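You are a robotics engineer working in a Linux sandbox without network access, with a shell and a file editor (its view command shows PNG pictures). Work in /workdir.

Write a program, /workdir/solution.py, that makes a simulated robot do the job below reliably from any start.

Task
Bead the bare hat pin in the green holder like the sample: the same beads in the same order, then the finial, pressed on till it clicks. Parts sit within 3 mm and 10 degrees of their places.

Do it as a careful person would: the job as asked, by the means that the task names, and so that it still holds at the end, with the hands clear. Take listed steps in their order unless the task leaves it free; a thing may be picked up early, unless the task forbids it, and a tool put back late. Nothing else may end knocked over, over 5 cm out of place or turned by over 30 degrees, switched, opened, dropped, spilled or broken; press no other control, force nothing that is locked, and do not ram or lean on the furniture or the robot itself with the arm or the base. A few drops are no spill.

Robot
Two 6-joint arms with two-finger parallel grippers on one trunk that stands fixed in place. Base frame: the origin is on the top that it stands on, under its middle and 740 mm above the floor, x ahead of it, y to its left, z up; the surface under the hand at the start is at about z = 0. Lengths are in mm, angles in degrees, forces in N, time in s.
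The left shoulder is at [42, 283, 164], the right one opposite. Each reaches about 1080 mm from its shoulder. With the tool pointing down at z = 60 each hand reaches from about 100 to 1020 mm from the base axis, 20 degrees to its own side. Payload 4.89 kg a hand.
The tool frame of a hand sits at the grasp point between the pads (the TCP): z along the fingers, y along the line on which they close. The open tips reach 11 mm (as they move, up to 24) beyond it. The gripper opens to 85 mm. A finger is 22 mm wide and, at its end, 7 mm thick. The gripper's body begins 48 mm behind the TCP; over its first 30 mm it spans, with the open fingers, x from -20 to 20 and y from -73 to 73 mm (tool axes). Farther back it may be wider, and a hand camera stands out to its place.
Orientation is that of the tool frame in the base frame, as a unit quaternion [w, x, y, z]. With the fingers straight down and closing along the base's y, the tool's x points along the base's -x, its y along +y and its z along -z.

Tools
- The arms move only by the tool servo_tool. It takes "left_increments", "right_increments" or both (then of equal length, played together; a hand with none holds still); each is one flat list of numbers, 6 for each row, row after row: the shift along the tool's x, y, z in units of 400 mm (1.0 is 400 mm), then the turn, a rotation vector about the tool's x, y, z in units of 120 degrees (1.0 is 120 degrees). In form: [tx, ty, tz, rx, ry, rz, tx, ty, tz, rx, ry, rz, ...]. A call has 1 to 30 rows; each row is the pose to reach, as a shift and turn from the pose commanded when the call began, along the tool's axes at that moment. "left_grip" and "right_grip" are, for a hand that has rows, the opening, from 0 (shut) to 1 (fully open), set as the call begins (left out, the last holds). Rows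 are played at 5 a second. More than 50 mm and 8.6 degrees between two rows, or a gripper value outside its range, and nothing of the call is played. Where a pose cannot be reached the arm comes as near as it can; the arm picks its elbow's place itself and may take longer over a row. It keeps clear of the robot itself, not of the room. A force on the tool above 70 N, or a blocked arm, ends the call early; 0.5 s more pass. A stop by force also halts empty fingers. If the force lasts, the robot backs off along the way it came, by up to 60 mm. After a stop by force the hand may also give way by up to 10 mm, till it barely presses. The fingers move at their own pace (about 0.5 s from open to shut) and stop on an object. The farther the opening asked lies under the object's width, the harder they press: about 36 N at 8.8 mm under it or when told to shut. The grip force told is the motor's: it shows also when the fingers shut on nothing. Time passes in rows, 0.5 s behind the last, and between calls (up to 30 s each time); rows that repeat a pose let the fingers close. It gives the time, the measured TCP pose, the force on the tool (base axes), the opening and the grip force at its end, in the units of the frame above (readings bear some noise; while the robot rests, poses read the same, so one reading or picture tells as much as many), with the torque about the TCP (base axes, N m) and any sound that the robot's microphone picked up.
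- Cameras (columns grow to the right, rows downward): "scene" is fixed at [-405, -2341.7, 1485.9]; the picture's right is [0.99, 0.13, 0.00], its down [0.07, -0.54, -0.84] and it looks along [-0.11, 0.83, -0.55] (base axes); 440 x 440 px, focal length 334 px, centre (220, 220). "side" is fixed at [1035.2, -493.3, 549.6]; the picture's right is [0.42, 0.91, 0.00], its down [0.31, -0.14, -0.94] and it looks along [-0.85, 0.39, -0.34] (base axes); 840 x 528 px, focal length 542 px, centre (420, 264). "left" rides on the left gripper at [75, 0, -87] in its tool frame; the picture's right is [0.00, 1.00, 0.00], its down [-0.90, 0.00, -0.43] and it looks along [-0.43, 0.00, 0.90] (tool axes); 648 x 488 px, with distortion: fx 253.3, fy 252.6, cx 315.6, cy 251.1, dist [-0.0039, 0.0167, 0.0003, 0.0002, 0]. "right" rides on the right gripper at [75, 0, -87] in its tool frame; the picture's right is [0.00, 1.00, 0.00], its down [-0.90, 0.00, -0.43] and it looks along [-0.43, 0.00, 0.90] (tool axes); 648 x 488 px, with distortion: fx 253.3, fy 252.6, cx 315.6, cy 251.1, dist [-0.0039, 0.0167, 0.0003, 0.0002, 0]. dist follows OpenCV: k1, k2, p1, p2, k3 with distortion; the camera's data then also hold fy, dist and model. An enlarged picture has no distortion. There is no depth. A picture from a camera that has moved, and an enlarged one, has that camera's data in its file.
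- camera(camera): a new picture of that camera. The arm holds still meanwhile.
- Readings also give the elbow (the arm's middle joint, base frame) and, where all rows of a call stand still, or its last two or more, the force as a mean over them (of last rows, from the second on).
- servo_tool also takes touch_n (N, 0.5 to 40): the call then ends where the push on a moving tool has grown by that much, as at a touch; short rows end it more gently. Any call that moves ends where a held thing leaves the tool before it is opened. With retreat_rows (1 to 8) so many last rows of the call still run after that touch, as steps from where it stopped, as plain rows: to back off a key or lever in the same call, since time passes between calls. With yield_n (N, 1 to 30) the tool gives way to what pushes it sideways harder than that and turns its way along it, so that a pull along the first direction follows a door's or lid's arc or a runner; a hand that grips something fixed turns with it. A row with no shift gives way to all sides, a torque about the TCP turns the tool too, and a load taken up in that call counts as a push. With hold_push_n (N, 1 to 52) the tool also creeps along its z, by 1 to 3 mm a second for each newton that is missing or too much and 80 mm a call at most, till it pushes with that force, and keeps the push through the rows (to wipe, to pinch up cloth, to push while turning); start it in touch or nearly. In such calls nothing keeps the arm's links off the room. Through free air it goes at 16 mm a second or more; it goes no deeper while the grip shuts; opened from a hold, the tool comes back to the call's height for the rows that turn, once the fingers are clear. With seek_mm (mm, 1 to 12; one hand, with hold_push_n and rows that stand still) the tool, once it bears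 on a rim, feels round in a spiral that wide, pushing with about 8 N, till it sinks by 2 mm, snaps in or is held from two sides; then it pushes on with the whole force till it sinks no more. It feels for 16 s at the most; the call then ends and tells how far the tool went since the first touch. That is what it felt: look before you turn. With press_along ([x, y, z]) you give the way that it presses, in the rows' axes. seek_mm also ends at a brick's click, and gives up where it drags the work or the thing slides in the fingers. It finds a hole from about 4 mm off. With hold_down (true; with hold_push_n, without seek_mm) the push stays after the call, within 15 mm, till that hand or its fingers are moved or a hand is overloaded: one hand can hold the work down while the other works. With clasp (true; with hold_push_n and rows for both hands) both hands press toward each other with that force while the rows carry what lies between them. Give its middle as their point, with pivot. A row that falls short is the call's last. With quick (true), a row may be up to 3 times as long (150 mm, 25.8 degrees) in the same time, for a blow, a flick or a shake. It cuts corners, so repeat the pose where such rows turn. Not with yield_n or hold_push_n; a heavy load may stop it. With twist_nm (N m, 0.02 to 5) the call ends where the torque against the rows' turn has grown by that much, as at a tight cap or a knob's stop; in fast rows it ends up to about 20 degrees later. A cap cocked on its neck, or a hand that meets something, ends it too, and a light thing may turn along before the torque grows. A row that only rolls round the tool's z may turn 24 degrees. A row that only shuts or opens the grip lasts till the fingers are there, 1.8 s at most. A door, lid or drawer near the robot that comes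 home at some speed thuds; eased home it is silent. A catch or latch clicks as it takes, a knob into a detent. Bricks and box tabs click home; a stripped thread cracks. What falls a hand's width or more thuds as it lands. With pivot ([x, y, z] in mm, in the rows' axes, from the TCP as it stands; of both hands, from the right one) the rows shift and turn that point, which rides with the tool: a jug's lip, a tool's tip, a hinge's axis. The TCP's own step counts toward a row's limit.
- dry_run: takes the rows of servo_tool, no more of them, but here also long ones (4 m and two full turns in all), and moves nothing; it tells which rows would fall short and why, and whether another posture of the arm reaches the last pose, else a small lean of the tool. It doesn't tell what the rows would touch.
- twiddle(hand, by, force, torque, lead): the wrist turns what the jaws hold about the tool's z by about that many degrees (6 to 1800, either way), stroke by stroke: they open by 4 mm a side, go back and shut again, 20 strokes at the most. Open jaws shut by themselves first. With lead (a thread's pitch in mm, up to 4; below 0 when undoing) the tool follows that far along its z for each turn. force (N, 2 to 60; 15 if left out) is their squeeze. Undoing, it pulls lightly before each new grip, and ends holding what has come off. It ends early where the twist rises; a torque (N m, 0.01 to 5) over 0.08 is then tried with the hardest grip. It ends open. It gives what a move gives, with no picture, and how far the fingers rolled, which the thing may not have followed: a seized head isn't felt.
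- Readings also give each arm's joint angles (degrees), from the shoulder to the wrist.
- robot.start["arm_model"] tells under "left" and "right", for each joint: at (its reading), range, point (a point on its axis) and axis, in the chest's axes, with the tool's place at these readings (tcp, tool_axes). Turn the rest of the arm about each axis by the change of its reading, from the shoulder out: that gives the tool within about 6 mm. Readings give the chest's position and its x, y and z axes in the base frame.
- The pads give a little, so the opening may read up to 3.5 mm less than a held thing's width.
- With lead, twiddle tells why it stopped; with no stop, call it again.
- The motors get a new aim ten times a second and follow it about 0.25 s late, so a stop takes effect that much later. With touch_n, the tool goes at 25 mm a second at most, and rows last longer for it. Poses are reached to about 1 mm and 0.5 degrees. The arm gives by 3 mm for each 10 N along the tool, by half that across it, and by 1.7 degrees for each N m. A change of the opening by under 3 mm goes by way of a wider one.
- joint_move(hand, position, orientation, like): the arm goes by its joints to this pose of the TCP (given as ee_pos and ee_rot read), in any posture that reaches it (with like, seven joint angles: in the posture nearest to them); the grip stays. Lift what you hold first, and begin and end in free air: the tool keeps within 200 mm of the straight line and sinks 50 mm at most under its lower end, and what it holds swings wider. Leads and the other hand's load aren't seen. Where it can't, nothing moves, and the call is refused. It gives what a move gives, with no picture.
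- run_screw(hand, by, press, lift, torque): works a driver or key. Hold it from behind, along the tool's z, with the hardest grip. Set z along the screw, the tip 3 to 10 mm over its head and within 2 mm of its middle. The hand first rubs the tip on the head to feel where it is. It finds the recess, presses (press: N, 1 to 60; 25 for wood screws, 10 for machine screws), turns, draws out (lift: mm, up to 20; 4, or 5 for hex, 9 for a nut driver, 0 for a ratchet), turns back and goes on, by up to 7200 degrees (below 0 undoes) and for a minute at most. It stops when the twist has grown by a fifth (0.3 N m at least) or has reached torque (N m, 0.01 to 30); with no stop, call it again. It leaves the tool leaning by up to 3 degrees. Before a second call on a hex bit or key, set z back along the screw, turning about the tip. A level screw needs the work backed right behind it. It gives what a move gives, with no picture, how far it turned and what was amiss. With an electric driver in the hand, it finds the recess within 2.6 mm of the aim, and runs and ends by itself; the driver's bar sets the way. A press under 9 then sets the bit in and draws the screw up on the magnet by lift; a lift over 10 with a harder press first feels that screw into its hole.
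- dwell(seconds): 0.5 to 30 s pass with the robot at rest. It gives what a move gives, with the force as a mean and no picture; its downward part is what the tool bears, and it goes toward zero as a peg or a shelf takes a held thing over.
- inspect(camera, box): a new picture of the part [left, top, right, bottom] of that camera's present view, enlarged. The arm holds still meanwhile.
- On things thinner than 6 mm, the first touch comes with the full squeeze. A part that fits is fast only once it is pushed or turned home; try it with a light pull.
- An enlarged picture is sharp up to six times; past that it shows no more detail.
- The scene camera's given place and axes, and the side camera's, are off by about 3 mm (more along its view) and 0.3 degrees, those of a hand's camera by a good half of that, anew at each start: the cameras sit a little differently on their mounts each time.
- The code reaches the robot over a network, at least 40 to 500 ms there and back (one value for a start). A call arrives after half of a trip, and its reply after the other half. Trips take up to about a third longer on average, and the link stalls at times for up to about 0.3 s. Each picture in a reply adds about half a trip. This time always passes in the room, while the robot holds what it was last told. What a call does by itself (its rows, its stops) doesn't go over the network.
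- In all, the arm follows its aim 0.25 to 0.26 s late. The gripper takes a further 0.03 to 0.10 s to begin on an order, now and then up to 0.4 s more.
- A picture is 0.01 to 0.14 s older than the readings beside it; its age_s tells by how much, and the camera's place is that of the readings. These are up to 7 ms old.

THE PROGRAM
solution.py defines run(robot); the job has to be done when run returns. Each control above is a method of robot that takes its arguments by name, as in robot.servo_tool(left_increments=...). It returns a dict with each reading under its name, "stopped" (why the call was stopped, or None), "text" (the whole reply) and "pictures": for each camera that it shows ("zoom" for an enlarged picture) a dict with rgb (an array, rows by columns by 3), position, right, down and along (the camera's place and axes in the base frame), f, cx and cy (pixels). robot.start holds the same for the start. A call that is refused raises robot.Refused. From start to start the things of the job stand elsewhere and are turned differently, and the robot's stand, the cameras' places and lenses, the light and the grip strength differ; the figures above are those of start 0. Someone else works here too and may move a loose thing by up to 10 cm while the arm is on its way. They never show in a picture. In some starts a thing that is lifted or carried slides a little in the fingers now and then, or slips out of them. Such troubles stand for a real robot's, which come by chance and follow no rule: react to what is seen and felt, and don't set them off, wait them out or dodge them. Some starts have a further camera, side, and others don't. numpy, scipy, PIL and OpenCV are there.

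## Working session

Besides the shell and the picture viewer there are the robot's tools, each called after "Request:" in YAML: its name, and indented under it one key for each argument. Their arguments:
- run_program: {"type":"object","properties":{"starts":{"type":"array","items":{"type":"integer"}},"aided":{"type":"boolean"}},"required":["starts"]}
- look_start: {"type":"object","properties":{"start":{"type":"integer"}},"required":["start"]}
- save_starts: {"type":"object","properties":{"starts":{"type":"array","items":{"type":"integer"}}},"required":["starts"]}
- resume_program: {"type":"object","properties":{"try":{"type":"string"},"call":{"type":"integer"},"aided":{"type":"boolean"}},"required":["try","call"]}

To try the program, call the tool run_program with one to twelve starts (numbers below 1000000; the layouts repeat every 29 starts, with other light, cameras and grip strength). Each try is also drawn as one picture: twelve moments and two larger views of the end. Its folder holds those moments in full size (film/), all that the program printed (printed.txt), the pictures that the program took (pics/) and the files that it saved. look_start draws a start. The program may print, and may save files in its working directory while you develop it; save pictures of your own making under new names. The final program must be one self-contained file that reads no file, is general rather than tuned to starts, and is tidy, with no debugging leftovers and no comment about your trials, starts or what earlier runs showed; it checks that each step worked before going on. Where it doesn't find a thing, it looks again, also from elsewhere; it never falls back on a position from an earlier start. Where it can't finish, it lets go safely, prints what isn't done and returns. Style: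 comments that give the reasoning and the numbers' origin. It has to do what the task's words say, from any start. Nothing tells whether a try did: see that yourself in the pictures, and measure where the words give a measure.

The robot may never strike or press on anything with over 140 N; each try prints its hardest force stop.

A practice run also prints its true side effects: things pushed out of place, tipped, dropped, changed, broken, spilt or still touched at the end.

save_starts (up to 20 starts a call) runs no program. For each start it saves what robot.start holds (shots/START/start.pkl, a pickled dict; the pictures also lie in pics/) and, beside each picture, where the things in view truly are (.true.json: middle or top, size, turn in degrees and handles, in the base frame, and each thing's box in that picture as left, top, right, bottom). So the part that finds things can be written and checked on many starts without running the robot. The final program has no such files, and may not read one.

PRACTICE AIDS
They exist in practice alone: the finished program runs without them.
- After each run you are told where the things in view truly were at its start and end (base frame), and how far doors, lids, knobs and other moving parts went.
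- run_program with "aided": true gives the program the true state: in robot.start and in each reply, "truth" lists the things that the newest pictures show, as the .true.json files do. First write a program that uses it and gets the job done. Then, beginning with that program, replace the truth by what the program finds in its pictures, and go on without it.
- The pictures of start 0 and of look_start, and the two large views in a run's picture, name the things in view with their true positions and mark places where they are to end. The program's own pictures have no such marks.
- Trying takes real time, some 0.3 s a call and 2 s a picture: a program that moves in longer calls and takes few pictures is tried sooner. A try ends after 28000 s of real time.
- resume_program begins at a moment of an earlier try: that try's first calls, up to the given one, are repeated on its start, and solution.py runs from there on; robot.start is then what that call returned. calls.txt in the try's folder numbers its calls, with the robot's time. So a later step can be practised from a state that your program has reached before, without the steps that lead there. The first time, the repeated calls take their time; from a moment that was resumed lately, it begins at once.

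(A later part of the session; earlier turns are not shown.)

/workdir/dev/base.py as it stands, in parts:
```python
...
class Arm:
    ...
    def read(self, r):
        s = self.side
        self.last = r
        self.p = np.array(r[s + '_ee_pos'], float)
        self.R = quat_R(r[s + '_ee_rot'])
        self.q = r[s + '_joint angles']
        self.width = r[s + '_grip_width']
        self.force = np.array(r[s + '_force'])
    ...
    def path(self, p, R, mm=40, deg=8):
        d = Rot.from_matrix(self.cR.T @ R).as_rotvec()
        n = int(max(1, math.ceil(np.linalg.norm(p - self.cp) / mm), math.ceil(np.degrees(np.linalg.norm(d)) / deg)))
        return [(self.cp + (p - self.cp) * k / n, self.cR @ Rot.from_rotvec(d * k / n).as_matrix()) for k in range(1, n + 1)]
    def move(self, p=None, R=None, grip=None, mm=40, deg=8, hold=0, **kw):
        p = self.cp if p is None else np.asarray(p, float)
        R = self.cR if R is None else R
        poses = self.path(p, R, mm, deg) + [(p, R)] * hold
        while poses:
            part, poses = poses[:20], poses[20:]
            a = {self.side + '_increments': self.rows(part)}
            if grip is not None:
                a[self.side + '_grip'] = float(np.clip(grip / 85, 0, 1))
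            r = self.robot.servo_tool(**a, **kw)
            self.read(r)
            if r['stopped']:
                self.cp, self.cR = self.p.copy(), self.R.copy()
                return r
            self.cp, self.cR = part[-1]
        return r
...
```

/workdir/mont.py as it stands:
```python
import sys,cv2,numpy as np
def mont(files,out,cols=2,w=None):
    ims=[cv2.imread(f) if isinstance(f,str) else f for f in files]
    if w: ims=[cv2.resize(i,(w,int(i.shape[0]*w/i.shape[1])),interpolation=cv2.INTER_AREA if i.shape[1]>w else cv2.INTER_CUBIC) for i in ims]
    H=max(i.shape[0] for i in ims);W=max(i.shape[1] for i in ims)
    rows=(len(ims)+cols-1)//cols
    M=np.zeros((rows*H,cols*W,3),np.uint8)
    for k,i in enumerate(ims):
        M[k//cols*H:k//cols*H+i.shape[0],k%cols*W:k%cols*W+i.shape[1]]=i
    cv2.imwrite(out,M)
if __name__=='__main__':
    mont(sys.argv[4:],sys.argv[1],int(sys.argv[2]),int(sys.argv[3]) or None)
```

View /tmp/m.png

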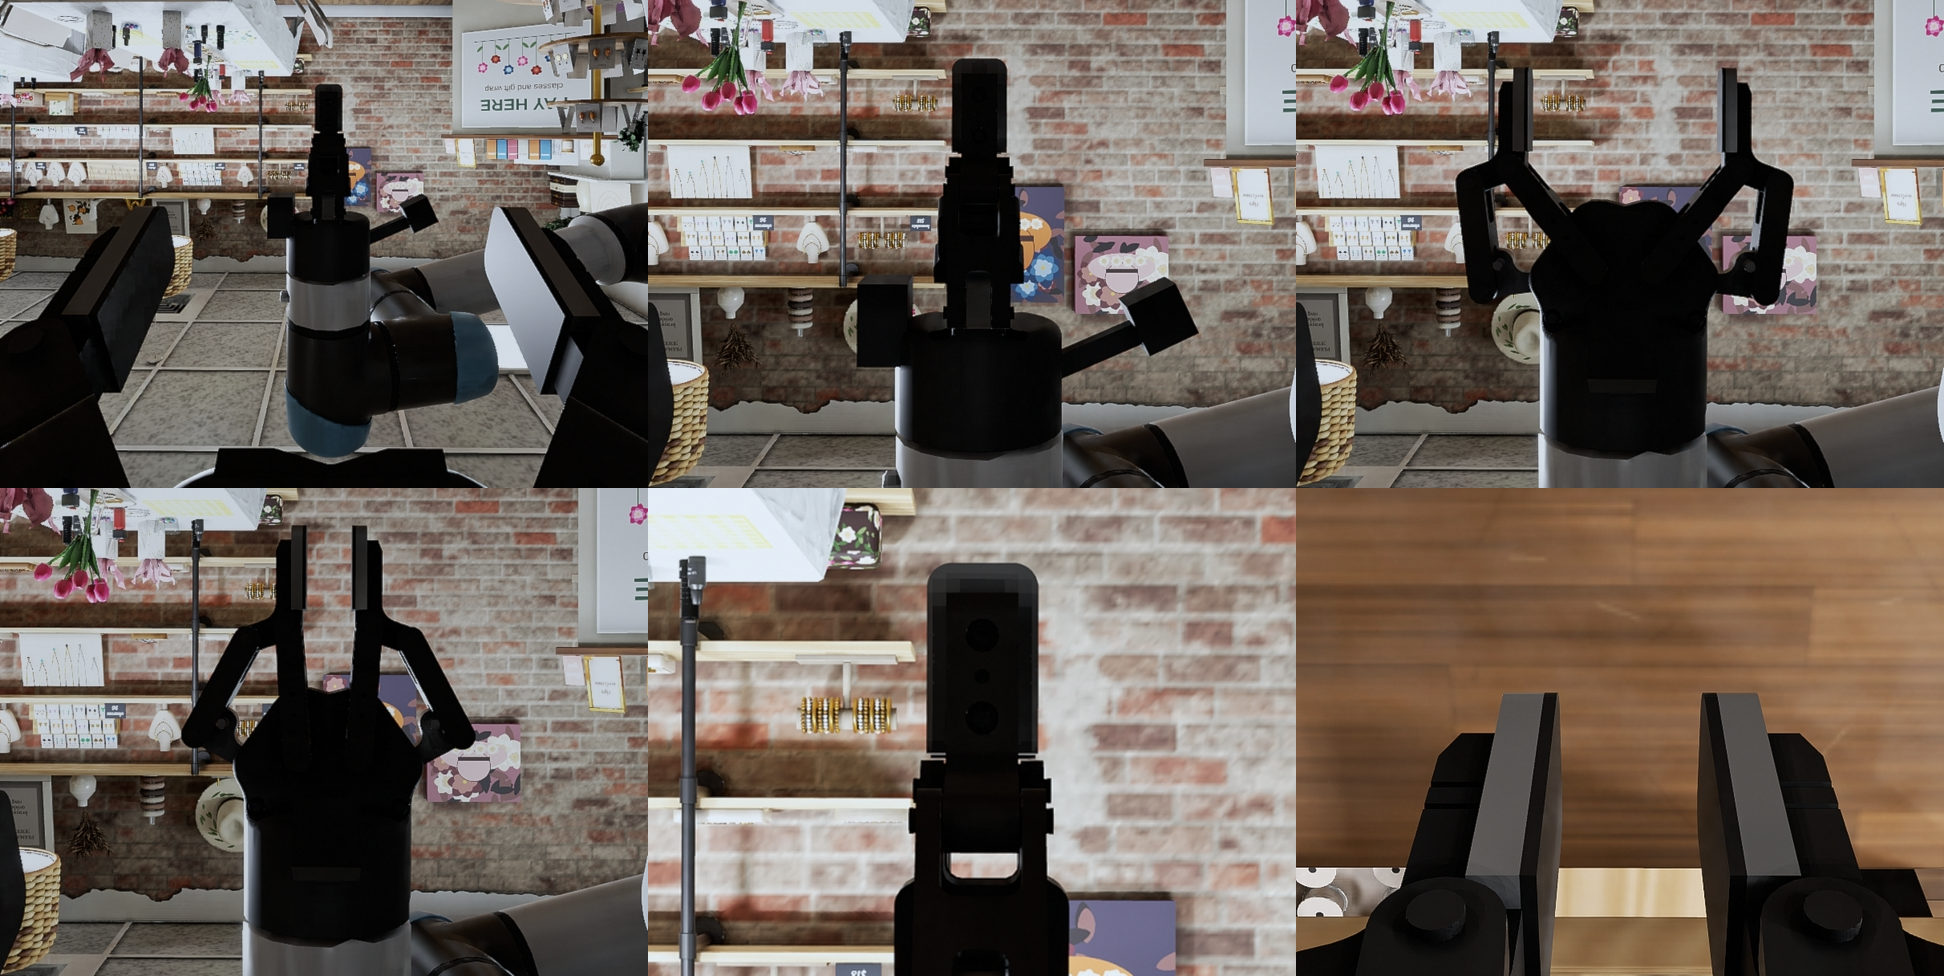

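View /tmp/m2.png

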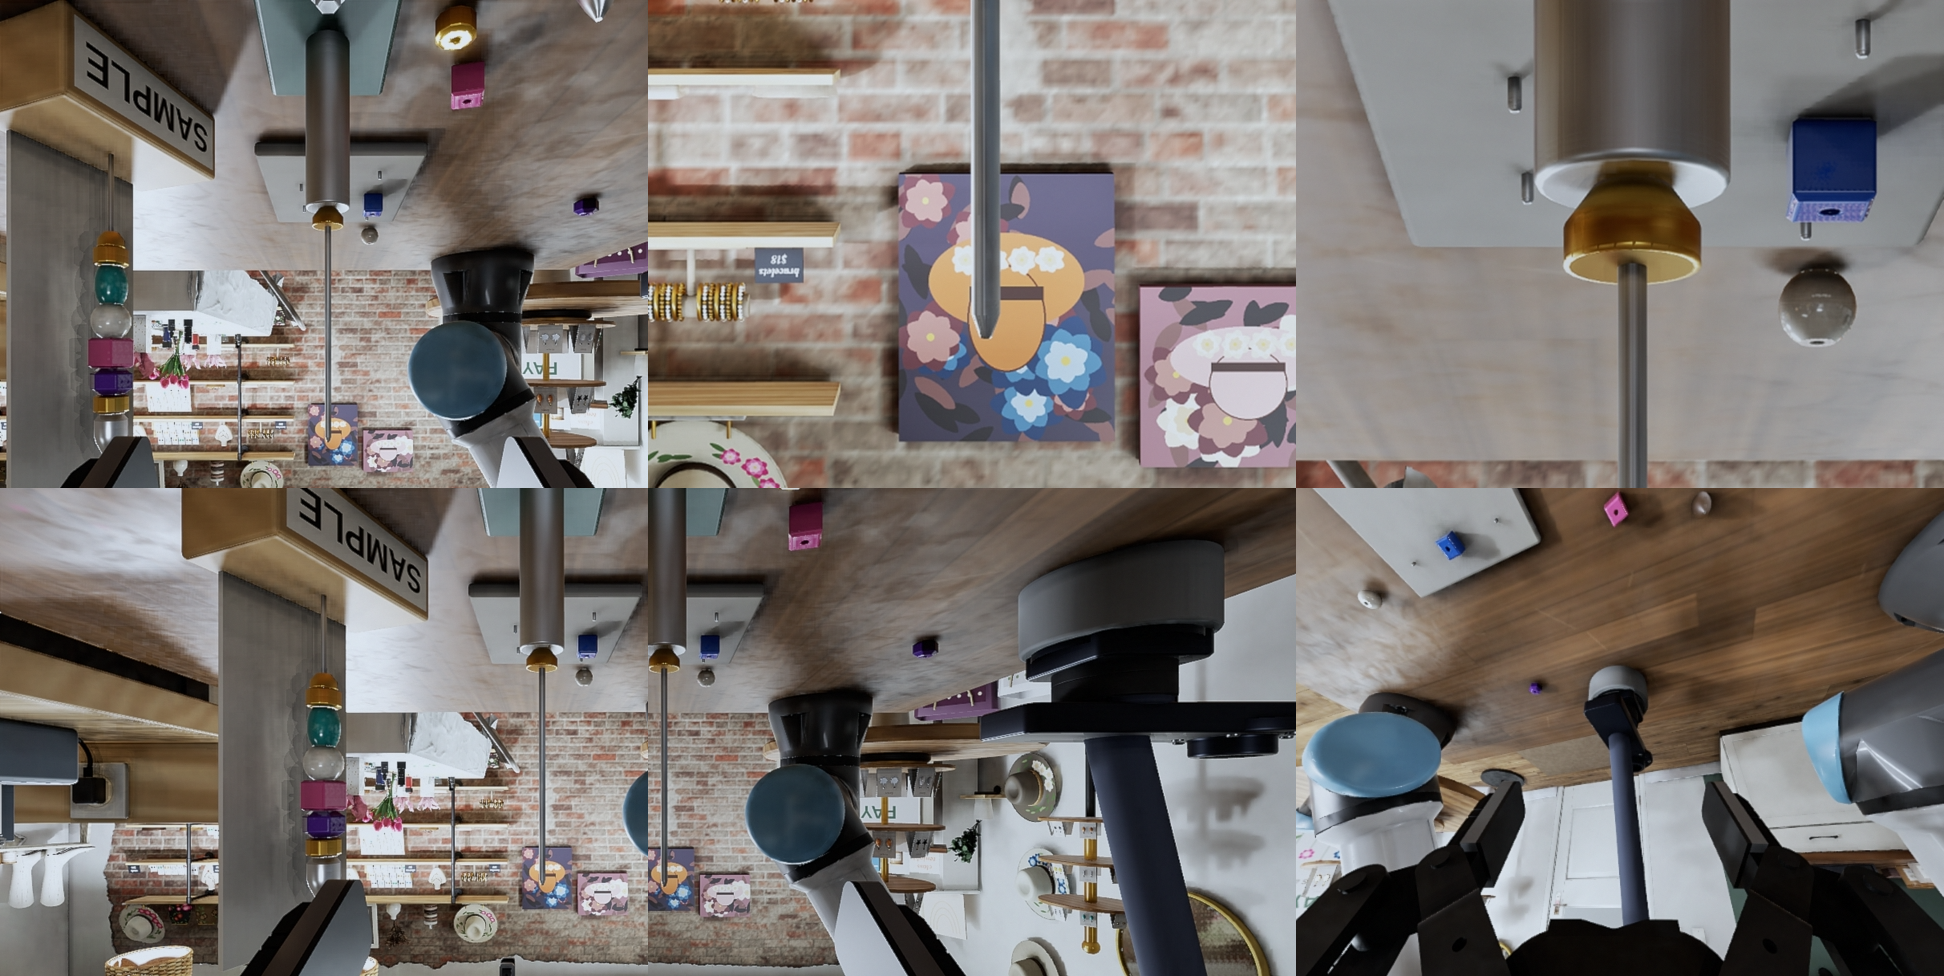

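```bash
cd /workdir; cat > dev/u.py <<'E'
import pickle,numpy as np,cv2,sys,glob,json
sys.path.insert(0,'/workdir'); sys.path.insert(0,'/workdir/dev')
from mont import mont
np.set_printoptions(precision=2,suppress=True,linewidth=170)
def ld(f): return pickle.load(open(f,'rb'))
def ray(p,u,v):
    d=p['along']+p['right']*(u-p['cx'])/p['f']+p['down']*(v-p['cy'])/p.get('fy',p['f']); return d/np.linalg.norm(d)
def hit(p,u,v,n,P):
    d=ray(p,u,v);n=np.array(n,float); return p['position']+d*((np.array(P)-p['position'])@n)/(d@n)
E
python3 - <<'E'
import sys; sys.path.insert(0,'dev')
from u import *
D='runs/005_start0/'
p=ld(D+'h_side2.pkl'); T=np.array([399.1,200.8,400.5])
print('side (tool x, z)')
for n,(u,v) in dict(tip=(980,58),boxa=(857,278),boxb=(912,278),boxc=(857,365),cama=(1120,298),camb=(1170,278),camc=(1198,330),camd=(1150,355),cyl1=(895,330),cyl2=(1062,330),cyltop=(980,314),b1=(935,250),b2=(1022,250),k1=(945,160),k2=(1012,160)).items():
    h=hit(p,u-648,v,[0,1,0],T)-T; print(n,-h[0].round(1),-h[2].round(1))
p=ld(D+'h_side.pkl')
for n,(u,v) in dict(w1=(288,300),w2=(370,300),top=(325,458),w3=(497,350),w4=(440,312),w5=(440,408)).items():
    h=hit(p,u,v,[0,1,0],T)-T; print(n,-h[0].round(1),-h[2].round(1))
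T=np.array([400.3,199.9,399.8])
for f,off,pts in (('h_front85',(1296,0),dict(t1=(1513,68),t2=(1530,68),o=(1500,85),k=(1457,180),k2=(1470,300),palm=(1620,202),r=(1793,180),t3=(1722,68))),('h_front20',(0,488),dict(t1=(293,526),t2=(306,526),t3=(352,526),o=(277,545),pb=(277,610),k=(236,628),k2=(181,740),k3=(475,740),palm=(328,690)))):
    p=ld(D+f+'.pkl'); print(f)
    for n,(u,v) in pts.items():
        h=hit(p,u-off[0],v-off[1],[0,1,0],T)-T; print(n,h[0].round(1),-h[2].round(1))
p=ld(D+'h_side18.pkl');T=np.array([400.3,199.7,399.7])
for n,(u,v) in dict(tip=(982,563),l=(927,600),r=(1038,600),b=(982,755),c=(945,563)).items():
    h=hit(p,u-648,v-488,[0,1,0],T-[0,13,0])-T; print(n,-h[0].round(1),-h[2].round(1))
P=[300,-110,0]
p=ld(D+'pin_top.pkl')
for u,v in ((972,200),(999,200),(973,315),(999,315),(981,338),(992,338)): print(hit(p,u-648,v,[0,1,0],P))
p=ld(D+'pin_mid.pkl')
for u,v in ((1535,172),(1730,172),(1592,185),(1673,185),(1564,235),(1701,235),(1564,264),(1701,264),(1619,400),(1646,400)): print(hit(p,u-1296,v,[0,1,0],P))
p=ld(D+'samp_side.pkl')
for v in (595,673,690,707,748,780,810,838,857): print(v,hit(p,324,v-488,[0,1,0],[416,-68,0]))
p=ld(D+'mast.pkl')
for u,v in ((1020,600),(1223,560),(1020,640),(981,710),(981,740),(1087,740),(1152,740),(1120,975),(1202,975)): print(u,v,hit(p,u-648,v-488,[0,1,0],[0,0,0]))
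E
```

```text
side (tool x, z)
tip 2.9 15.5
boxa -52.9 -84.7
boxb -27.8 -84.7
boxc -52.8 -124.3
cama 66.7 -93.6
camb 89.4 -84.4
camc 102.2 -108.0
camd 80.4 -119.4
cyl1 -35.5 -108.3
cyl2 40.4 -108.2
cyltop 3.1 -101.0
b1 -17.4 -71.9
b2 22.2 -71.8
k1 -12.9 -31.0
k2 17.5 -30.9
w1 -33.8 -180.7
w2 40.4 -180.5
top -0.1 -323.3
w3 155.3 -225.4
w4 103.8 -191.2
w5 103.9 -277.9
h_front85
t1 48.1 10.0
t2 40.3 10.0
o 53.9 2.3
k 73.4 -40.9
k2 67.3 -95.3
palm -0.6 -50.7
r -79.1 -40.6
t3 -46.8 10.2
h_front20
t1 13.6 23.7
t2 7.7 23.7
t3 -13.2 23.7
o 20.8 15.1
pb 20.8 -14.5
k 39.4 -22.7
k2 64.2 -73.5
k3 -69.1 -73.3
palm -2.4 -50.7
tip 2.6 23.6
l -8.4 16.2
r 13.7 16.3
b 2.6 -14.6
c -4.8 23.6
[ 299.44 -110.    174.83]
[ 296.63 -110.    174.84]
[ 299.37 -110.    186.8 ]
[ 296.66 -110.    186.81]
[ 298.54 -110.    189.2 ]
[ 297.4  -110.    189.21]
[ 307.95 -110.     81.34]
[ 287.96 -110.     81.37]
[ 302.11 -110.     82.68]
[ 293.81 -110.     82.69]
[ 304.99 -110.     87.8 ]
[ 290.95 -110.     87.82]
[ 305.   -110.     90.78]
[ 290.96 -110.     90.8 ]
[ 299.4  -110.    104.72]
[ 296.63 -110.    104.73]
595 [414.58 -68.    40.35]
673 [414.66 -68.    82.31]
690 [414.68 -68.    91.46]
707 [414.69 -68.   100.6 ]
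748 [414.73 -68.   122.64]
780 [414.76 -68.   139.84]
810 [414.79 -68.   155.97]
838 [414.82 -68.   171.01]
857 [414.84 -68.   181.22]
1020 600 [55.77  0.   15.65]
1223 560 [-82.17   0.   -11.32]
1020 640 [55.86  0.   42.72]
981 710 [82.46  0.   90.02]
981 740 [ 82.52   0.   110.31]
1087 740 [ 10.66   0.   110.45]
1152 740 [-33.45   0.   110.54]
1120 975 [-11.14   0.   269.42]
1202 975 [-66.79   0.   269.62]
```

View /workdir/runs/005_start0/film.png

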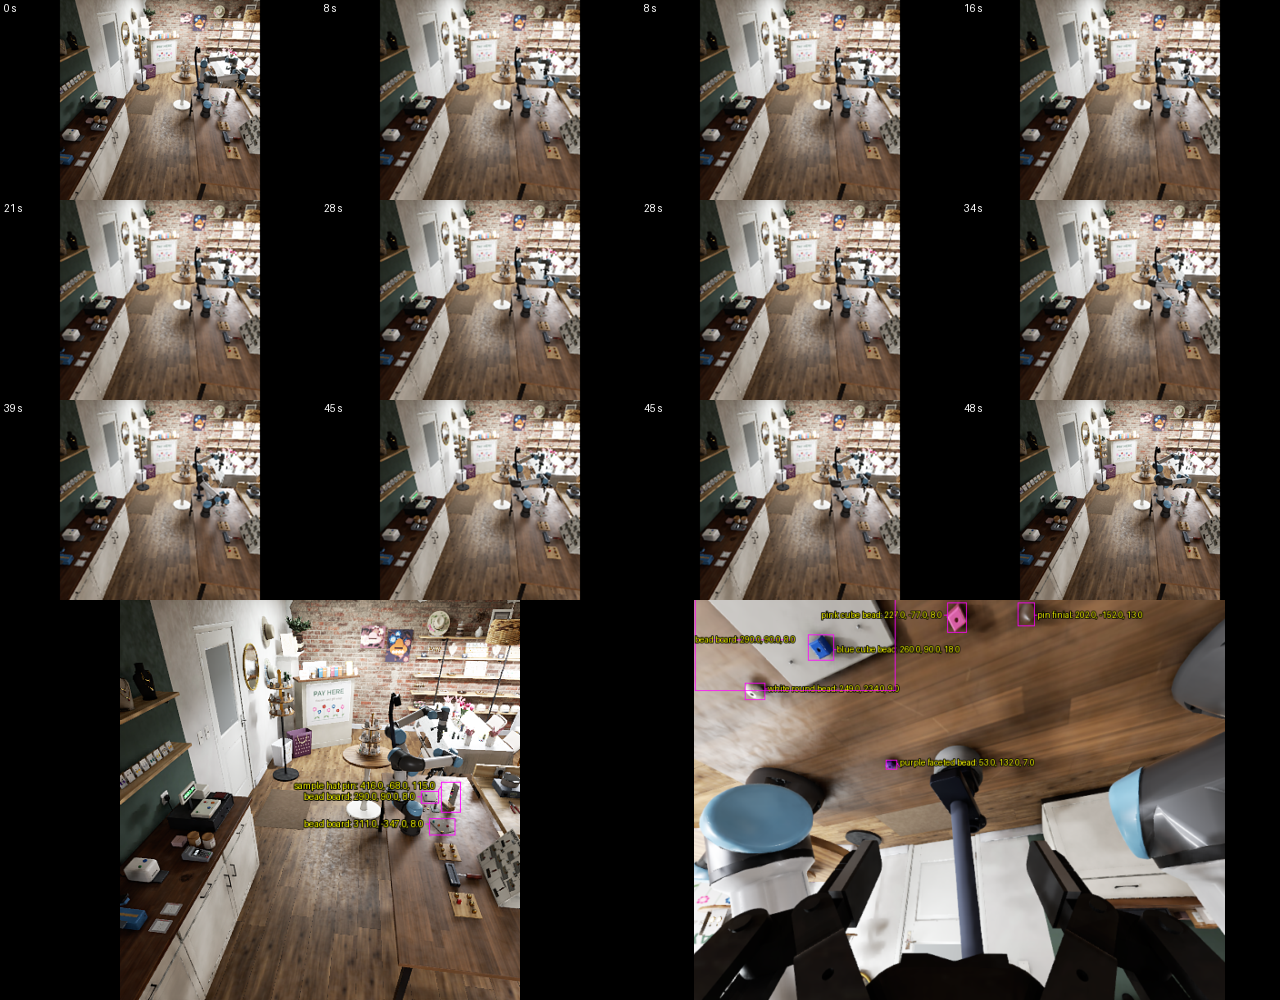

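```bash
cd /workdir; python3 - <<'E'
import sys; sys.path.insert(0,'dev')
from u import *
def ortho(p,x0,x1,y0,y1,z,s):
    X,Y=np.meshgrid(np.arange(x0,x1,1/s),np.arange(y0,y1,1/s),indexing='ij')
    d=np.stack([X,Y,X*0+z],-1)-p['position']; zz=d@p['along']
    u=p['cx']+p['f']*(d@p['right'])/zz; v=p['cy']+p.get('fy',p['f'])*(d@p['down'])/zz
    return cv2.remap(p['rgb'][...,::-1].copy(),u.astype('f4')-.5,v.astype('f4')-.5,cv2.INTER_CUBIC)
D='runs/004_start0/'
a=ortho(ld(D+'pinz.pkl'),240,360,-170,-50,8,4)
b=ortho(ld(D+'over.pkl'),-140,100,-120,120,110,2)
c=ortho(ld(D+'sampz.pkl'),336,496,-148,12,35,3)
mont([a,b,c],'/tmp/m.png',3)
p=ld(D+'sampz.pkl')
yaw=np.radians(21); n=np.array([np.cos(yaw),np.sin(yaw),0]); t=np.array([-n[1],n[0],0]); C=np.array([416,-68,0])
def loc(h): return np.array([(h-C)@n,(h-C)@t,h[2]])
for u,v in ((1516,66),(1731,66),(1519,24),(1727,24)): print(loc(hit(p,u-1296,v,n,C-30*n)))
for z in (30,35,40):
  for u,v in ((1523,149),(1718,149),(1548,143),(1692,143),(1620,112)): print(z,loc(hit(p,u-1296,v,[0,0,1],[0,0,z])))
E
```

```text
[-30.   -52.39  40.21]
[-30.    55.48  40.19]
[-30.   -52.78   5.09]
[-30.    57.99   5.09]
30 [ 38.83 -53.55  30.  ]
30 [38.79 60.32 30.  ]
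30 [ 33.94 -38.78  30.  ]
30 [33.91 44.56 30.  ]
30 [10.    1.87 30.  ]
35 [ 33.83 -52.99  35.  ]
35 [33.79 58.98 35.  ]
35 [ 29.02 -38.47  35.  ]
35 [28.99 43.48 35.  ]
35 [ 5.48  1.51 35.  ]
40 [ 28.83 -52.44  40.  ]
40 [28.79 57.64 40.  ]
40 [ 24.1  -38.16  40.  ]
40 [24.07 42.4  40.  ]
40 [ 0.96  1.14 40.  ]
```

View /tmp/m.png

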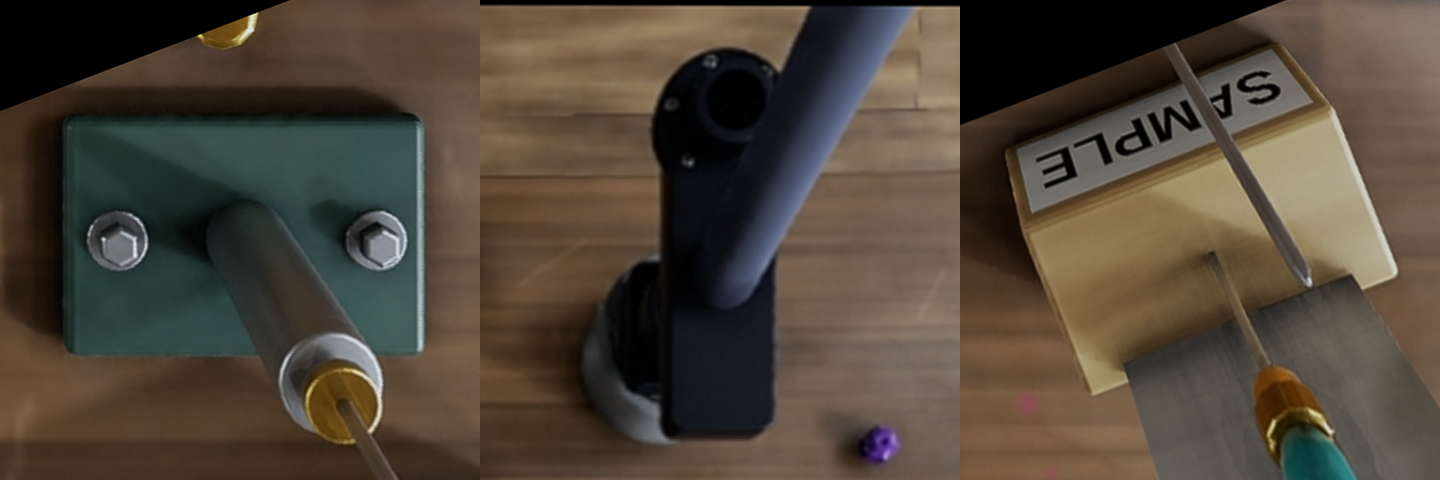

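```bash
cd /workdir; cat > dev/p0_head.py <<'E'
"""Bead the bare hat pin like the sample, then press the finial on.

Lengths are in mm, angles in degrees, forces in N; places are in the base frame.
"""
import itertools
import math

import cv2
import numpy as np
from scipy import ndimage
from scipy.spatial.transform import Rotation

UP = np.array([0.0, 0.0, 1.0])
TOOL_DOWN = np.diag([-1.0, 1.0, -1.0])


class Trouble(Exception):
    """A step did not work out; the message says which."""


def unit(v):
    v = np.asarray(v, float)
    return v / np.maximum(np.linalg.norm(v, axis=-1, keepdims=True), 1e-12)


def turn(axis, degrees):
    """Rotation matrix (or a stack of them, for an array of angles)."""
    return Rotation.from_rotvec(np.radians(degrees)[..., None] * unit(axis)).as_matrix()


def angle(a, b):
    return np.degrees(np.arccos(np.clip(np.sum(unit(a) * unit(b), -1), -1, 1)))


def turn_between(Ra, Rb):
    return np.degrees(Rotation.from_matrix(Ra.T @ Rb).as_rotvec())


def heading(azimuth, tilt=90.0):
    """Unit vector that leans from the vertical by tilt toward the azimuth."""
    a, t = np.broadcast_arrays(np.radians(azimuth), np.radians(tilt))
    return np.stack([np.sin(t) * np.cos(a), np.sin(t) * np.sin(a), np.cos(t)], -1)


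def upright_to(axis):
    """The least rotation that takes the vertical to this axis."""
    side = np.cross(UP, axis)
    return turn(side if np.linalg.norm(side) > 1e-6 else [1, 0, 0], angle(UP, axis))


def tool_axes(yaw, lean=0.0):
    """Fingers down, then leaned toward the yaw; a positive lean puts the camera underneath."""
    return turn(UP, yaw) @ turn([0, -1, 0], lean) @ TOOL_DOWN

E
cat > dev/p1_arm.py <<'E'

# ---------------------------------------------------------------------------------------------
# The robot's shape and the room it moves in
# ---------------------------------------------------------------------------------------------

def fingertip(opening):
    """How far the tips reach past the TCP: they swing on 57 mm links, 11 mm open, 24 mm shut."""
    return 24.3 - 57.15 + math.sqrt(57.15 ** 2 - (opening / 2 - 5) ** 2)


def hand_balls(opening):
    """Balls (x, y, z, radius) in the tool frame that cover the hand, as measured in pictures
    of it. The fingers are true to size; the rest has about 5 mm of margin."""
    tip, y = fingertip(opening), opening / 2
    half = [(x, y + dy, tip - 0.2, 0.2) for x in (-10.8, 0, 10.8) for dy in (0.2, 6.8)]
    half += [(x, y + 3.5, tip - d, 3.5) for x in (-7.5, -2.5, 2.5, 7.5) for d in (3.5, 9, 16, 24)]
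    half += [(x, y + 8.5, tip - d, 6) for x in (-4.5, 4.5) for d in (13, 22, 32)]
    half += [(x, y + dy, tip - 46, 13) for x in (-5, 5) for dy in (10, 21)]
    half += [(x, (y + 22 + 58) / 2, (tip - 46 - 72) / 2, 15) for x in (-6, 6)]
    half += [(0, 58, -74, 20), (0, 55, -92, 20), (0, 30, -72, 25), (0, 10, -72, 25), (0, 22, -95, 27)]
    half += [(-41, 10, z, 18) for z in (-95, -115)]                      # box opposite the camera
    half += [(85, 7, -101, 23), (58, 0, -113, 15)]                       # camera and its bracket
    half = np.array(half, float)
    wrist = [(0, 0, z, 48) for z in (-135, -165, -195, -230, -260, -285)]
    return np.vstack([half, half * [1, -1, 1, 1], wrist])


class Box:
    """An upright box, turned by yaw."""

    def __init__(self, centre, yaw, size):
        self.centre, self.R = np.asarray(centre, float), turn(UP, yaw)
        self.half = np.asarray(size, float) / 2
        reach = np.abs(self.R) @ self.half
        self.low, self.high = self.centre - reach, self.centre + reach

    def distance(self, points):
        d = np.abs((points - self.centre) @ self.R) - self.half
        return np.linalg.norm(np.maximum(d, 0), axis=-1) + np.minimum(d.max(-1), 0)


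class Rod:
    """All points within a radius of a line piece (a ball, if its ends are the same)."""

    def __init__(self, a, b, radius):
        self.a, self.along, self.radius = np.asarray(a, float), np.subtract(b, a), radius
        self.low, self.high = np.minimum(a, b) - radius, np.maximum(a, b) + radius

    def distance(self, points):
        d = points - self.a
        t = np.clip(d @ self.along / max(self.along @ self.along, 1e-9), 0, 1)
        return np.linalg.norm(d - t[..., None] * self.along, axis=-1) - self.radius


class Drum:
    """An upright cylinder that stands on the table."""

    def __init__(self, xy, radius, height):
        self.xy, self.radius, self.height = np.asarray(xy[:2], float), radius, height
        self.low, self.high = np.r_[self.xy - radius, 0], np.r_[self.xy + radius, height]

    def distance(self, points):
        d = np.stack([np.linalg.norm(points[..., :2] - self.xy, axis=-1) - self.radius,
                      points[..., 2] - self.height], -1)
        return np.linalg.norm(np.maximum(d, 0), axis=-1) + np.minimum(d.max(-1), 0)


# The robot's own mast between the arms: foot, block, bracket and pole, measured in pictures.
MAST = [Drum((0, 0), 53, 42), Box((3, 0, 65), 0, (100, 72, 50)), Box((-18, 0, 100), 0, (198, 58, 22)),
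        Rod((-11, 0, 110), (-130, 0, 800), 24), Rod((-130, 0, 800), (-100, 0, 1100), 60)]


def clearance(centres, radii, solids, cap=40.0):
    """Least gap (up to cap) between each set of balls [set, ball, xyz] and the solids."""
    radii = np.broadcast_to(radii, centres.shape[:2]).ravel()
    points = centres.reshape(-1, 3)
    gap = np.full(len(points), cap)
    x, y, z = np.ascontiguousarray(points.T)
    pad = radii + cap
    for solid in solids:
        near = np.flatnonzero(z < solid.high[2] + pad)
        for k, v in ((1, y), (0, x)):
            near = near[(v[near] > solid.low[k] - pad[near]) & (v[near] < solid.high[k] + pad[near])]
        gap[near] = np.minimum(gap[near], solid.distance(points[near]) - radii[near])
    return gap.reshape(centres.shape[:2]).min(1)


class Chain:
    """Closed-form kinematics of one arm, elbow up. The left arm is the right one mirrored."""

    def __init__(self, start, side):
        model = start['arm_model'][side]
        point, axis, tcp = (np.array(model[k]) for k in ('point', 'axis', 'tcp'))
        self.flip = np.array([1.0, -1.0 if side == 'left' else 1.0, 1.0])
        self.base = (point[0] + start['chest position']) * self.flip
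        self.upper = np.linalg.norm(np.cross(point[3] - point[1], axis[1]))
        self.fore = np.linalg.norm(np.cross(point[4] - point[3], axis[1]))
        self.offset = abs((point[5] - point[0]) @ axis[1])
        self.wrist = abs((point[6] - point[5]) @ axis[5])
        self.hand = abs((tcp - point[5]) @ axis[6])
        # The third joint of the model is a dummy. Stay 6 degrees inside the ranges, and 20 from
        # the wrist's singular postures at 0 and 180.
        self.limits = np.delete(np.array(model['range']), 2, 0) + [6, -6]
        self.limits[4] = (20, 160)

    def _frames(self, q):
        t, a, b, c, d, e = np.radians(q).T[..., None]
        out = np.hstack([np.cos(t), np.sin(t), 0 * t])
        across = np.cross(UP, out)
        elbow = self.base + self.upper * (np.sin(a) * out + np.cos(a) * UP)
        wrist = elbow + self.fore * (np.sin(a + b) * out + np.cos(a + b) * UP)
        n = np.cos(c - a - b) * out + np.sin(c - a - b) * UP
        z = np.cos(d) * across + np.sin(d) * np.cross(across, n)
        x = -np.cos(e) * n - np.sin(e) * np.cross(z, n)
        p = wrist + self.offset * across + self.wrist * n + self.hand * z
        return p, np.stack([x, np.cross(z, x), z], -1), across, elbow, wrist, n

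    def forward(self, q):
        p, R = self._frames(np.atleast_2d(q))[:2]
        return p * self.flip, R * np.outer(self.flip, self.flip)

    def inverse(self, p, R):
        """Joint angles for each pose, NaN where it is out of reach."""
        R = np.reshape(R, (-1, 3, 3)) * np.outer(self.flip, self.flip)
        x, z = R[..., 0], R[..., 2]
        w = np.reshape(p, (-1, 3)) * self.flip - self.hand * z - self.base
        with np.errstate(invalid='ignore', divide='ignore'):
            t = np.arctan2(w[:, 1], w[:, 0]) - np.arcsin(self.offset / np.hypot(w[:, 0], w[:, 1]))
            out = np.stack([np.cos(t), np.sin(t), 0 * t], -1)
            across = np.cross(UP, out)
            n = unit(np.cross(z, across))
            w = w - self.wrist * n
            r, h = (w * out).sum(1), w[:, 2]
            b = np.arccos((r * r + h * h - self.upper ** 2 - self.fore ** 2) / (2 * self.upper * self.fore))
            a = np.arctan2(r, h) - np.arctan2(self.fore * np.sin(b), self.upper + self.fore * np.cos(b))
            c = a + b + np.arctan2(n[:, 2], (n * out).sum(1))
            d = np.arccos(np.clip((z * across).sum(1), -1, 1))
            e = np.arctan2(-(np.cross(z, n) * x).sum(1), -(n * x).sum(1))
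            q = np.degrees(np.stack([t, a, b, c, d, e], -1))
            q[~((q >= self.limits[:, 0]) & (q <= self.limits[:, 1])).all(1)] = np.nan
        return q

    def links(self, q):
        """(from, to, radius) of the shoulder, upper arm, elbow, forearm and two wrist housings."""
        _, _, across, elbow, wrist, n = self._frames(np.atleast_2d(q))
        base, side = self.base + 0 * elbow, self.offset * across
        pieces = [(base, base + 1.15 * side, 68), (base + side, elbow + side, 56),
                  (elbow, elbow + 1.15 * side, 66), (elbow, wrist, 48),
                  (wrist - 0.15 * side, wrist + side, 48),
                  (wrist + side - 20 * n, wrist + side + self.wrist * n, 48)]
        return [(a * self.flip, b * self.flip, radius) for a, b, radius in pieces]


# ---------------------------------------------------------------------------------------------
# Pictures
# ---------------------------------------------------------------------------------------------

# The hand camera in the tool frame, from the robot's data: its place, and right, down, along.
CAMERA_AT = np.array([75.0, 0.0, -87.0])
CAMERA_AXES = turn([0, -1, 0], 25.47) @ turn(UP, 90.0)


class View:
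    """A picture and the pinhole camera that took it. Pixel centres are at whole numbers."""

    def __init__(self, position, axes, f, cx, cy, rgb=None):
        self.position, self.axes, self.f, self.rgb = position, axes, f, rgb
        self.middle = np.array([cx, cy], float)

    def project(self, points):
        d = (points - self.position) @ self.axes
        return self.middle + self.f * d[..., :2] / np.maximum(d[..., 2:], 1e-3)

    def scale(self, point):
        """Pixels per mm at that point."""
        return self.f / ((point - self.position) @ self.axes[:, 2])

    def ray(self, pixels):
        d = (np.asarray(pixels, float) - self.middle) / self.f
        return unit(np.concatenate([d, np.ones_like(d[..., :1])], -1) @ self.axes.T)

    def at_height(self, pixels, z):
        d = self.ray(pixels)
        return self.position + d * (z - self.position[2]) / d[..., 2:]

    def inside(self, pixels, border=0):
        h, w = self.rgb.shape[:2]
        return ((pixels >= border) & (pixels <= (w - 1 - border, h - 1 - border))).all(-1)


# ---------------------------------------------------------------------------------------------
# One arm: its readings, its moves and its camera
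# ---------------------------------------------------------------------------------------------

class Arm:
    ROW_MM, ROW_DEGREES, ROWS = 40.0, 8.0, 20    # under a call's 50 mm, 8.6 degrees and 30 rows

    def __init__(self, robot, side):
        self.robot, self.side = robot, side
        self.chain = Chain(robot.start, side)
        self.lens = robot.start['pictures'][side]
        self.mount_shift, self.mount_turn = np.zeros(3), np.eye(3)   # camera's error, in its axes
        self.read(robot.start)
        self.aim = (self.p, self.R)
        self.opening = self.width

    def read(self, reply):
        side = self.side
        w, x, y, z = reply[side + '_ee_rot']
        self.p, self.R = np.array(reply[side + '_ee_pos']), Rotation.from_quat([x, y, z, w]).as_matrix()
        self.q = np.delete(reply[side + '_joint angles'], 2)
        self.width, self.force = reply[side + '_grip_width'], np.array(reply[side + '_force'])
        return reply

    def solids(self):
        """This arm as it stands, for the other one to keep clear of."""
        foot = self.chain.base * self.chain.flip
        return ([Rod(a[0], b[0], radius) for a, b, radius in self.chain.links(self.q)]
                + [Drum(foot, 80, 110), Rod(self.p - 280 * self.R[:, 2], self.p - 50 * self.R[:, 2], 60),
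                   Rod(self.p - 80 * self.R[:, 2], self.p - 75 * self.R[:, 2], 110)])

    def gaps(self, q, opening, solids, load=None, pose=None):
        """Least gap to the table, the solids and the arm's own trunk at each posture; below 0
        where they meet or the posture is NaN. load is a held ball (x, y, z, radius)."""
        q = np.atleast_2d(q)
        gap = np.full(len(q), -99.0)
        good = ~np.isnan(q).any(1)
        if not good.any():
            return gap
        p, R = self.chain.forward(q[good]) if pose is None else (pose[0][good], pose[1][good])
        balls = hand_balls(opening) if load is None else np.vstack([hand_balls(opening), load])
        hand = p[:, None] + balls[:, :3] @ R.transpose(0, 2, 1)
        links = self.chain.links(q[good])
        steps = [np.linspace(0, 1, n)[:, None] for n in (3, 9, 3, 10, 4, 4)]
        limbs = [a[:, None] + t * (b - a)[:, None] for (a, b, _), t in zip(links, steps)]
        centres = np.concatenate([hand] + limbs[1:], 1)
        radii = np.concatenate([balls[:, 3]] + [[r] * len(t) for (_, _, r), t in zip(links[1:], steps[1:])])
        least = np.minimum(clearance(centres, radii, solids), (centres[..., 2] - radii).min(1))
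        # The hand and the wrist against the arm's own foot, shoulder and upper arm.
        far = np.concatenate([hand[:, ::3], hand[:, -6:]] + limbs[4:], 1)
        far_radii = np.r_[balls[::3, 3], balls[-6:, 3], radii[-8:]]
        least = np.minimum(least, clearance(far, far_radii, [Drum(self.chain.base * self.chain.flip, 80, 110)]))
        for a, b, radius in links[:2]:
            d, along = far - a[:, None], (b - a)[:, None]
            t = np.clip((d * along).sum(-1) / (along * along).sum(-1), 0, 1)
            least = np.minimum(least, (np.linalg.norm(d - t[..., None] * along, axis=-1) - far_radii).min(1) - radius)
        gap[good] = least
        return gap

    def pose_gaps(self, p, R, opening, solids, load=None):
        p, R = np.reshape(p, (-1, 3)), np.reshape(R, (-1, 3, 3))
        R = np.broadcast_to(R, (len(p), 3, 3))
        return self.gaps(self.chain.inverse(p, R), opening, solids, load, (p, R))

    def play(self, poses, opening=None, **options):
        """Follow these poses. Ends early, at the measured pose, where the robot stops a call."""
        if opening is not None:
            self.opening = opening
            options[self.side + '_grip'] = float(np.clip(opening / 85.0, 0, 1))
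        for first in range(0, len(poses), self.ROWS):
            part, (p0, R0) = poses[first:first + self.ROWS], self.aim
            rows = [np.r_[R0.T @ (p - p0) / 400, turn_between(R0, R) / 120] for p, R in part]
            options[self.side + '_increments'] = np.concatenate(rows).tolist()
            reply = self.read(self.robot.servo_tool(**options))
            self.aim = part[-1]
            if reply['stopped']:
                self.aim = (self.p, self.R)
                break
        return reply

    def line(self, p, R=None, step=ROW_MM):
        p0, R0 = self.aim
        spin = np.zeros(3) if R is None else turn_between(R0, R)
        n = max(1, math.ceil(np.linalg.norm(p - p0) / step), math.ceil(np.linalg.norm(spin) / self.ROW_DEGREES))
        return [(p0 + (p - p0) * k / n, R0 @ Rotation.from_rotvec(np.radians(spin) * k / n).as_matrix())
                for k in range(1, n + 1)]

    def move(self, p, R=None, step=ROW_MM, rest=2, **options):
        """Straight to a pose; the rows that repeat it let the arm come to rest."""
        poses = self.line(p, R, step)
        return self.play(poses + poses[-1:] * rest, **options)

    def grip(self, opening, rest=4):
        return self.play([self.aim] * rest, opening)

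    def sweep(self, postures, fine=1.0):
        """Postures along straight joint moves through the given ones, a row apart at most."""
        out = []
        for a, b in zip(postures, postures[1:]):
            p, R = self.chain.forward(np.linspace(a, b, 13))
            step = np.linalg.norm(np.diff(p, axis=0), axis=1).max() * 12
            spin = Rotation.from_matrix(R[:-1].transpose(0, 2, 1) @ R[1:]).magnitude().max() * 12
            n = math.ceil(max(step / self.ROW_MM, np.degrees(spin) / self.ROW_DEGREES, 0.5) * fine)
            out.append(np.linspace(a, b, n + 1)[1:])
        return np.vstack(out)

    def route(self, goal, solids, load=None):
        """Postures from here to the goal posture that keep clear, or None: straight if that is
        free, else lifted at both ends, else by way of a third posture high up."""
        ends = np.array([self.q, goal])
        p, R = self.chain.forward(ends)
        opening = self.width
        at_ends = self.gaps(ends, opening, solids, load)

        def free(postures):
            if np.isnan(postures).any():
                return False
            q = self.sweep(postures, 3.0)
            # 18 mm of room on the way, as the arm cuts corners; less only close to the ends.
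            off = np.linalg.norm(self.chain.forward(q)[0][:, None] - p, axis=-1)
            need = np.minimum((np.minimum(at_ends, 18) - 1.5 + 0.2 * off).min(1), 18)
            return (self.gaps(q, opening, solids, load) >= need).all()

        def raised(k, z, back):
            start = p[k] - back * R[k][:, 2]
            rise = [start + UP * h for h in np.linspace(0, max(z - start[2], 0), 4)]
            return self.chain.inverse(rise, np.tile(R[k], (4, 1, 1)))

        if free(ends):
            return ends
        for back, z in itertools.product((0, 50), (130, 240, 310, 400)):
            way = np.vstack([ends[:1], raised(0, z, back), raised(1, z, back)[::-1], ends[1:]])
            if free(way):
                return way
        outs = []
        for k in (0, 1):
            lifts = (raised(k, z, back) for z in (400, 310, 240, 130) for back in (0, 50))
            outs.append(next((np.vstack([ends[k], way]) for way in lifts if free(np.vstack([ends[k], way]))),
                             ends[k:k + 1]))
        middle = (outs[0][-1] + outs[1][-1]) / 2
        for swing, shoulder, elbow in itertools.product((0, -25, -50, 25), (0, 20, -20), (80, 55)):
            via = [middle[0] + swing, shoulder, elbow, shoulder + elbow, 90, middle[5]]
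            way = np.vstack([outs[0], via, outs[1][::-1]])
            if free(way):
                return way
        return None

    def travel(self, p, R, solids, load=None):
        """Go to a pose by a free way. False if there is none."""
        goal = self.chain.inverse(p, R)[0]
        way = None if np.isnan(goal).any() else self.route(goal, solids, load)
        if way is None:
            return False
        poses = []
        for a, b in zip(way, way[1:]):
            if np.abs(a - b).max() > 0.01:
                poses += list(zip(*self.chain.forward(self.sweep([a, b]))))
        # The robot's aim is a little off the measured pose, so begin the rows where the aim is.
        reply = self.play([self.aim] + poses + [(p, R)] * 4)
        if reply['stopped'] or np.linalg.norm(self.p - p) > 5 or np.linalg.norm(turn_between(self.R, R)) > 2:
            self.aim = (self.p, self.R)
            raise Trouble(f"the {self.side} arm did not reach its pose ({reply['stopped'] or 'it fell short'})")
        return True

    def camera_at(self, p, R):
        axes = R @ CAMERA_AXES
        return View(p + R @ CAMERA_AT + axes @ self.mount_shift, axes @ self.mount_turn,
                    self.lens['f'], self.lens['cx'], self.lens['cy'])

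    def enlarge(self, box):
        """An enlarged picture (it has no distortion), with the camera's mount error taken out."""
        reply = self.read(self.robot.inspect(camera=self.side, box=[int(round(v)) for v in box]))
        picture = reply['pictures']['zoom']
        axes = Rotation.from_matrix(np.stack([picture[k] for k in ('right', 'down', 'along')], 1)).as_matrix()
        self.R = axes @ CAMERA_AXES.T      # the camera's axes are told to more places than the tool's
        return View(picture['position'] + axes @ self.mount_shift, axes @ self.mount_turn,
                    picture['f'], picture['cx'] - 0.5, picture['cy'] - 0.5, np.asarray(picture['rgb'], np.uint8))

    def look(self, point, radius):
        """An enlarged picture of what lies within the radius of a point."""
        camera = self.camera_at(self.p, self.R)
        size = np.array(self.lens['rgb'].shape[1::-1], float)
        half = size / 2 * np.clip(2 * radius * camera.scale(point) / size[1], 1 / 6, 0.98)   # sharp up to 6 times
        middle = np.clip(camera.project(point), half, size - half)
        return self.enlarge(np.r_[middle - half, middle + half])

E
cat dev/p0_head.py dev/p1_arm.py > dev/lib.py; python3 - <<'E'
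import sys; sys.path.insert(0,'dev')
from u import *
from lib import *
print(CAMERA_AXES.T.round(4).tolist())
st=ld('shots/0/start.pkl')
for side in ('left','right'):
    c=Chain(st,side); print(c.base,c.upper,c.fore,c.offset,c.wrist,c.hand)
    q=np.delete(st[side+'_joint angles'],2); p,R=c.forward(q); print(p,st[side+'_ee_pos'],c.inverse(p,R))
for q,p0,quat in (([33.3,-35.2,132.4,121.5,95,11.2],[277.6,-142.2,283.1],[0.21,-0.178,0.96,0.04]),([-3.9,-22.2,109,79.1,26,-98.7],[398.3,-90.7,460.7],[0.376,-0.599,0.599,0.375])):
    p,R=c.forward(q); print(p,p0,Rotation.from_matrix(R[0]).as_quat(),quat,c.inverse(p,R))
print([round(fingertip(w),2) for w in (0,10,20,30,40,85)])
E
```

```text
[[0.0, 1.0, 0.0], [-0.9028, 0.0, -0.43], [-0.43, 0.0, 0.9028]]
[  60. -420.  164.] 425.01242100511837 391.96069097417615 133.97568 99.95424000000003 242.08147000000002
[[513.38 226.02 420.25]] [513.6, 225.7, 420.2] [[ 7.4 -1.4 80.6 79.2 90.   7.4]]
[  60. -420.  164.] 425.0759797338786 392.05307517768154 133.97393999999997 100.07929999999999 242.01104
[[ 508.89 -236.47  417.54]] [508.7, -236.4, 417.1] [[ 6.2 -2.7 82.3 79.7 90.   6.2]]
[[ 277.49 -142.08  283.67]] [277.6, -142.2, 283.1] [-0.18  0.96  0.04  0.21] [0.21, -0.178, 0.96, 0.04] [[ 33.3 -35.2 132.4 121.5  95.   11.2]]
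[[398.97 -90.8  460.91]] [398.3, -90.7, 460.7] [-0.6   0.6   0.38  0.38] [0.376, -0.599, 0.599, 0.375] [[ -3.9 -22.2 109.   79.1  26.  -98.7]]
[24.08, 24.3, 24.08, 23.42, 22.3, 10.28]
```

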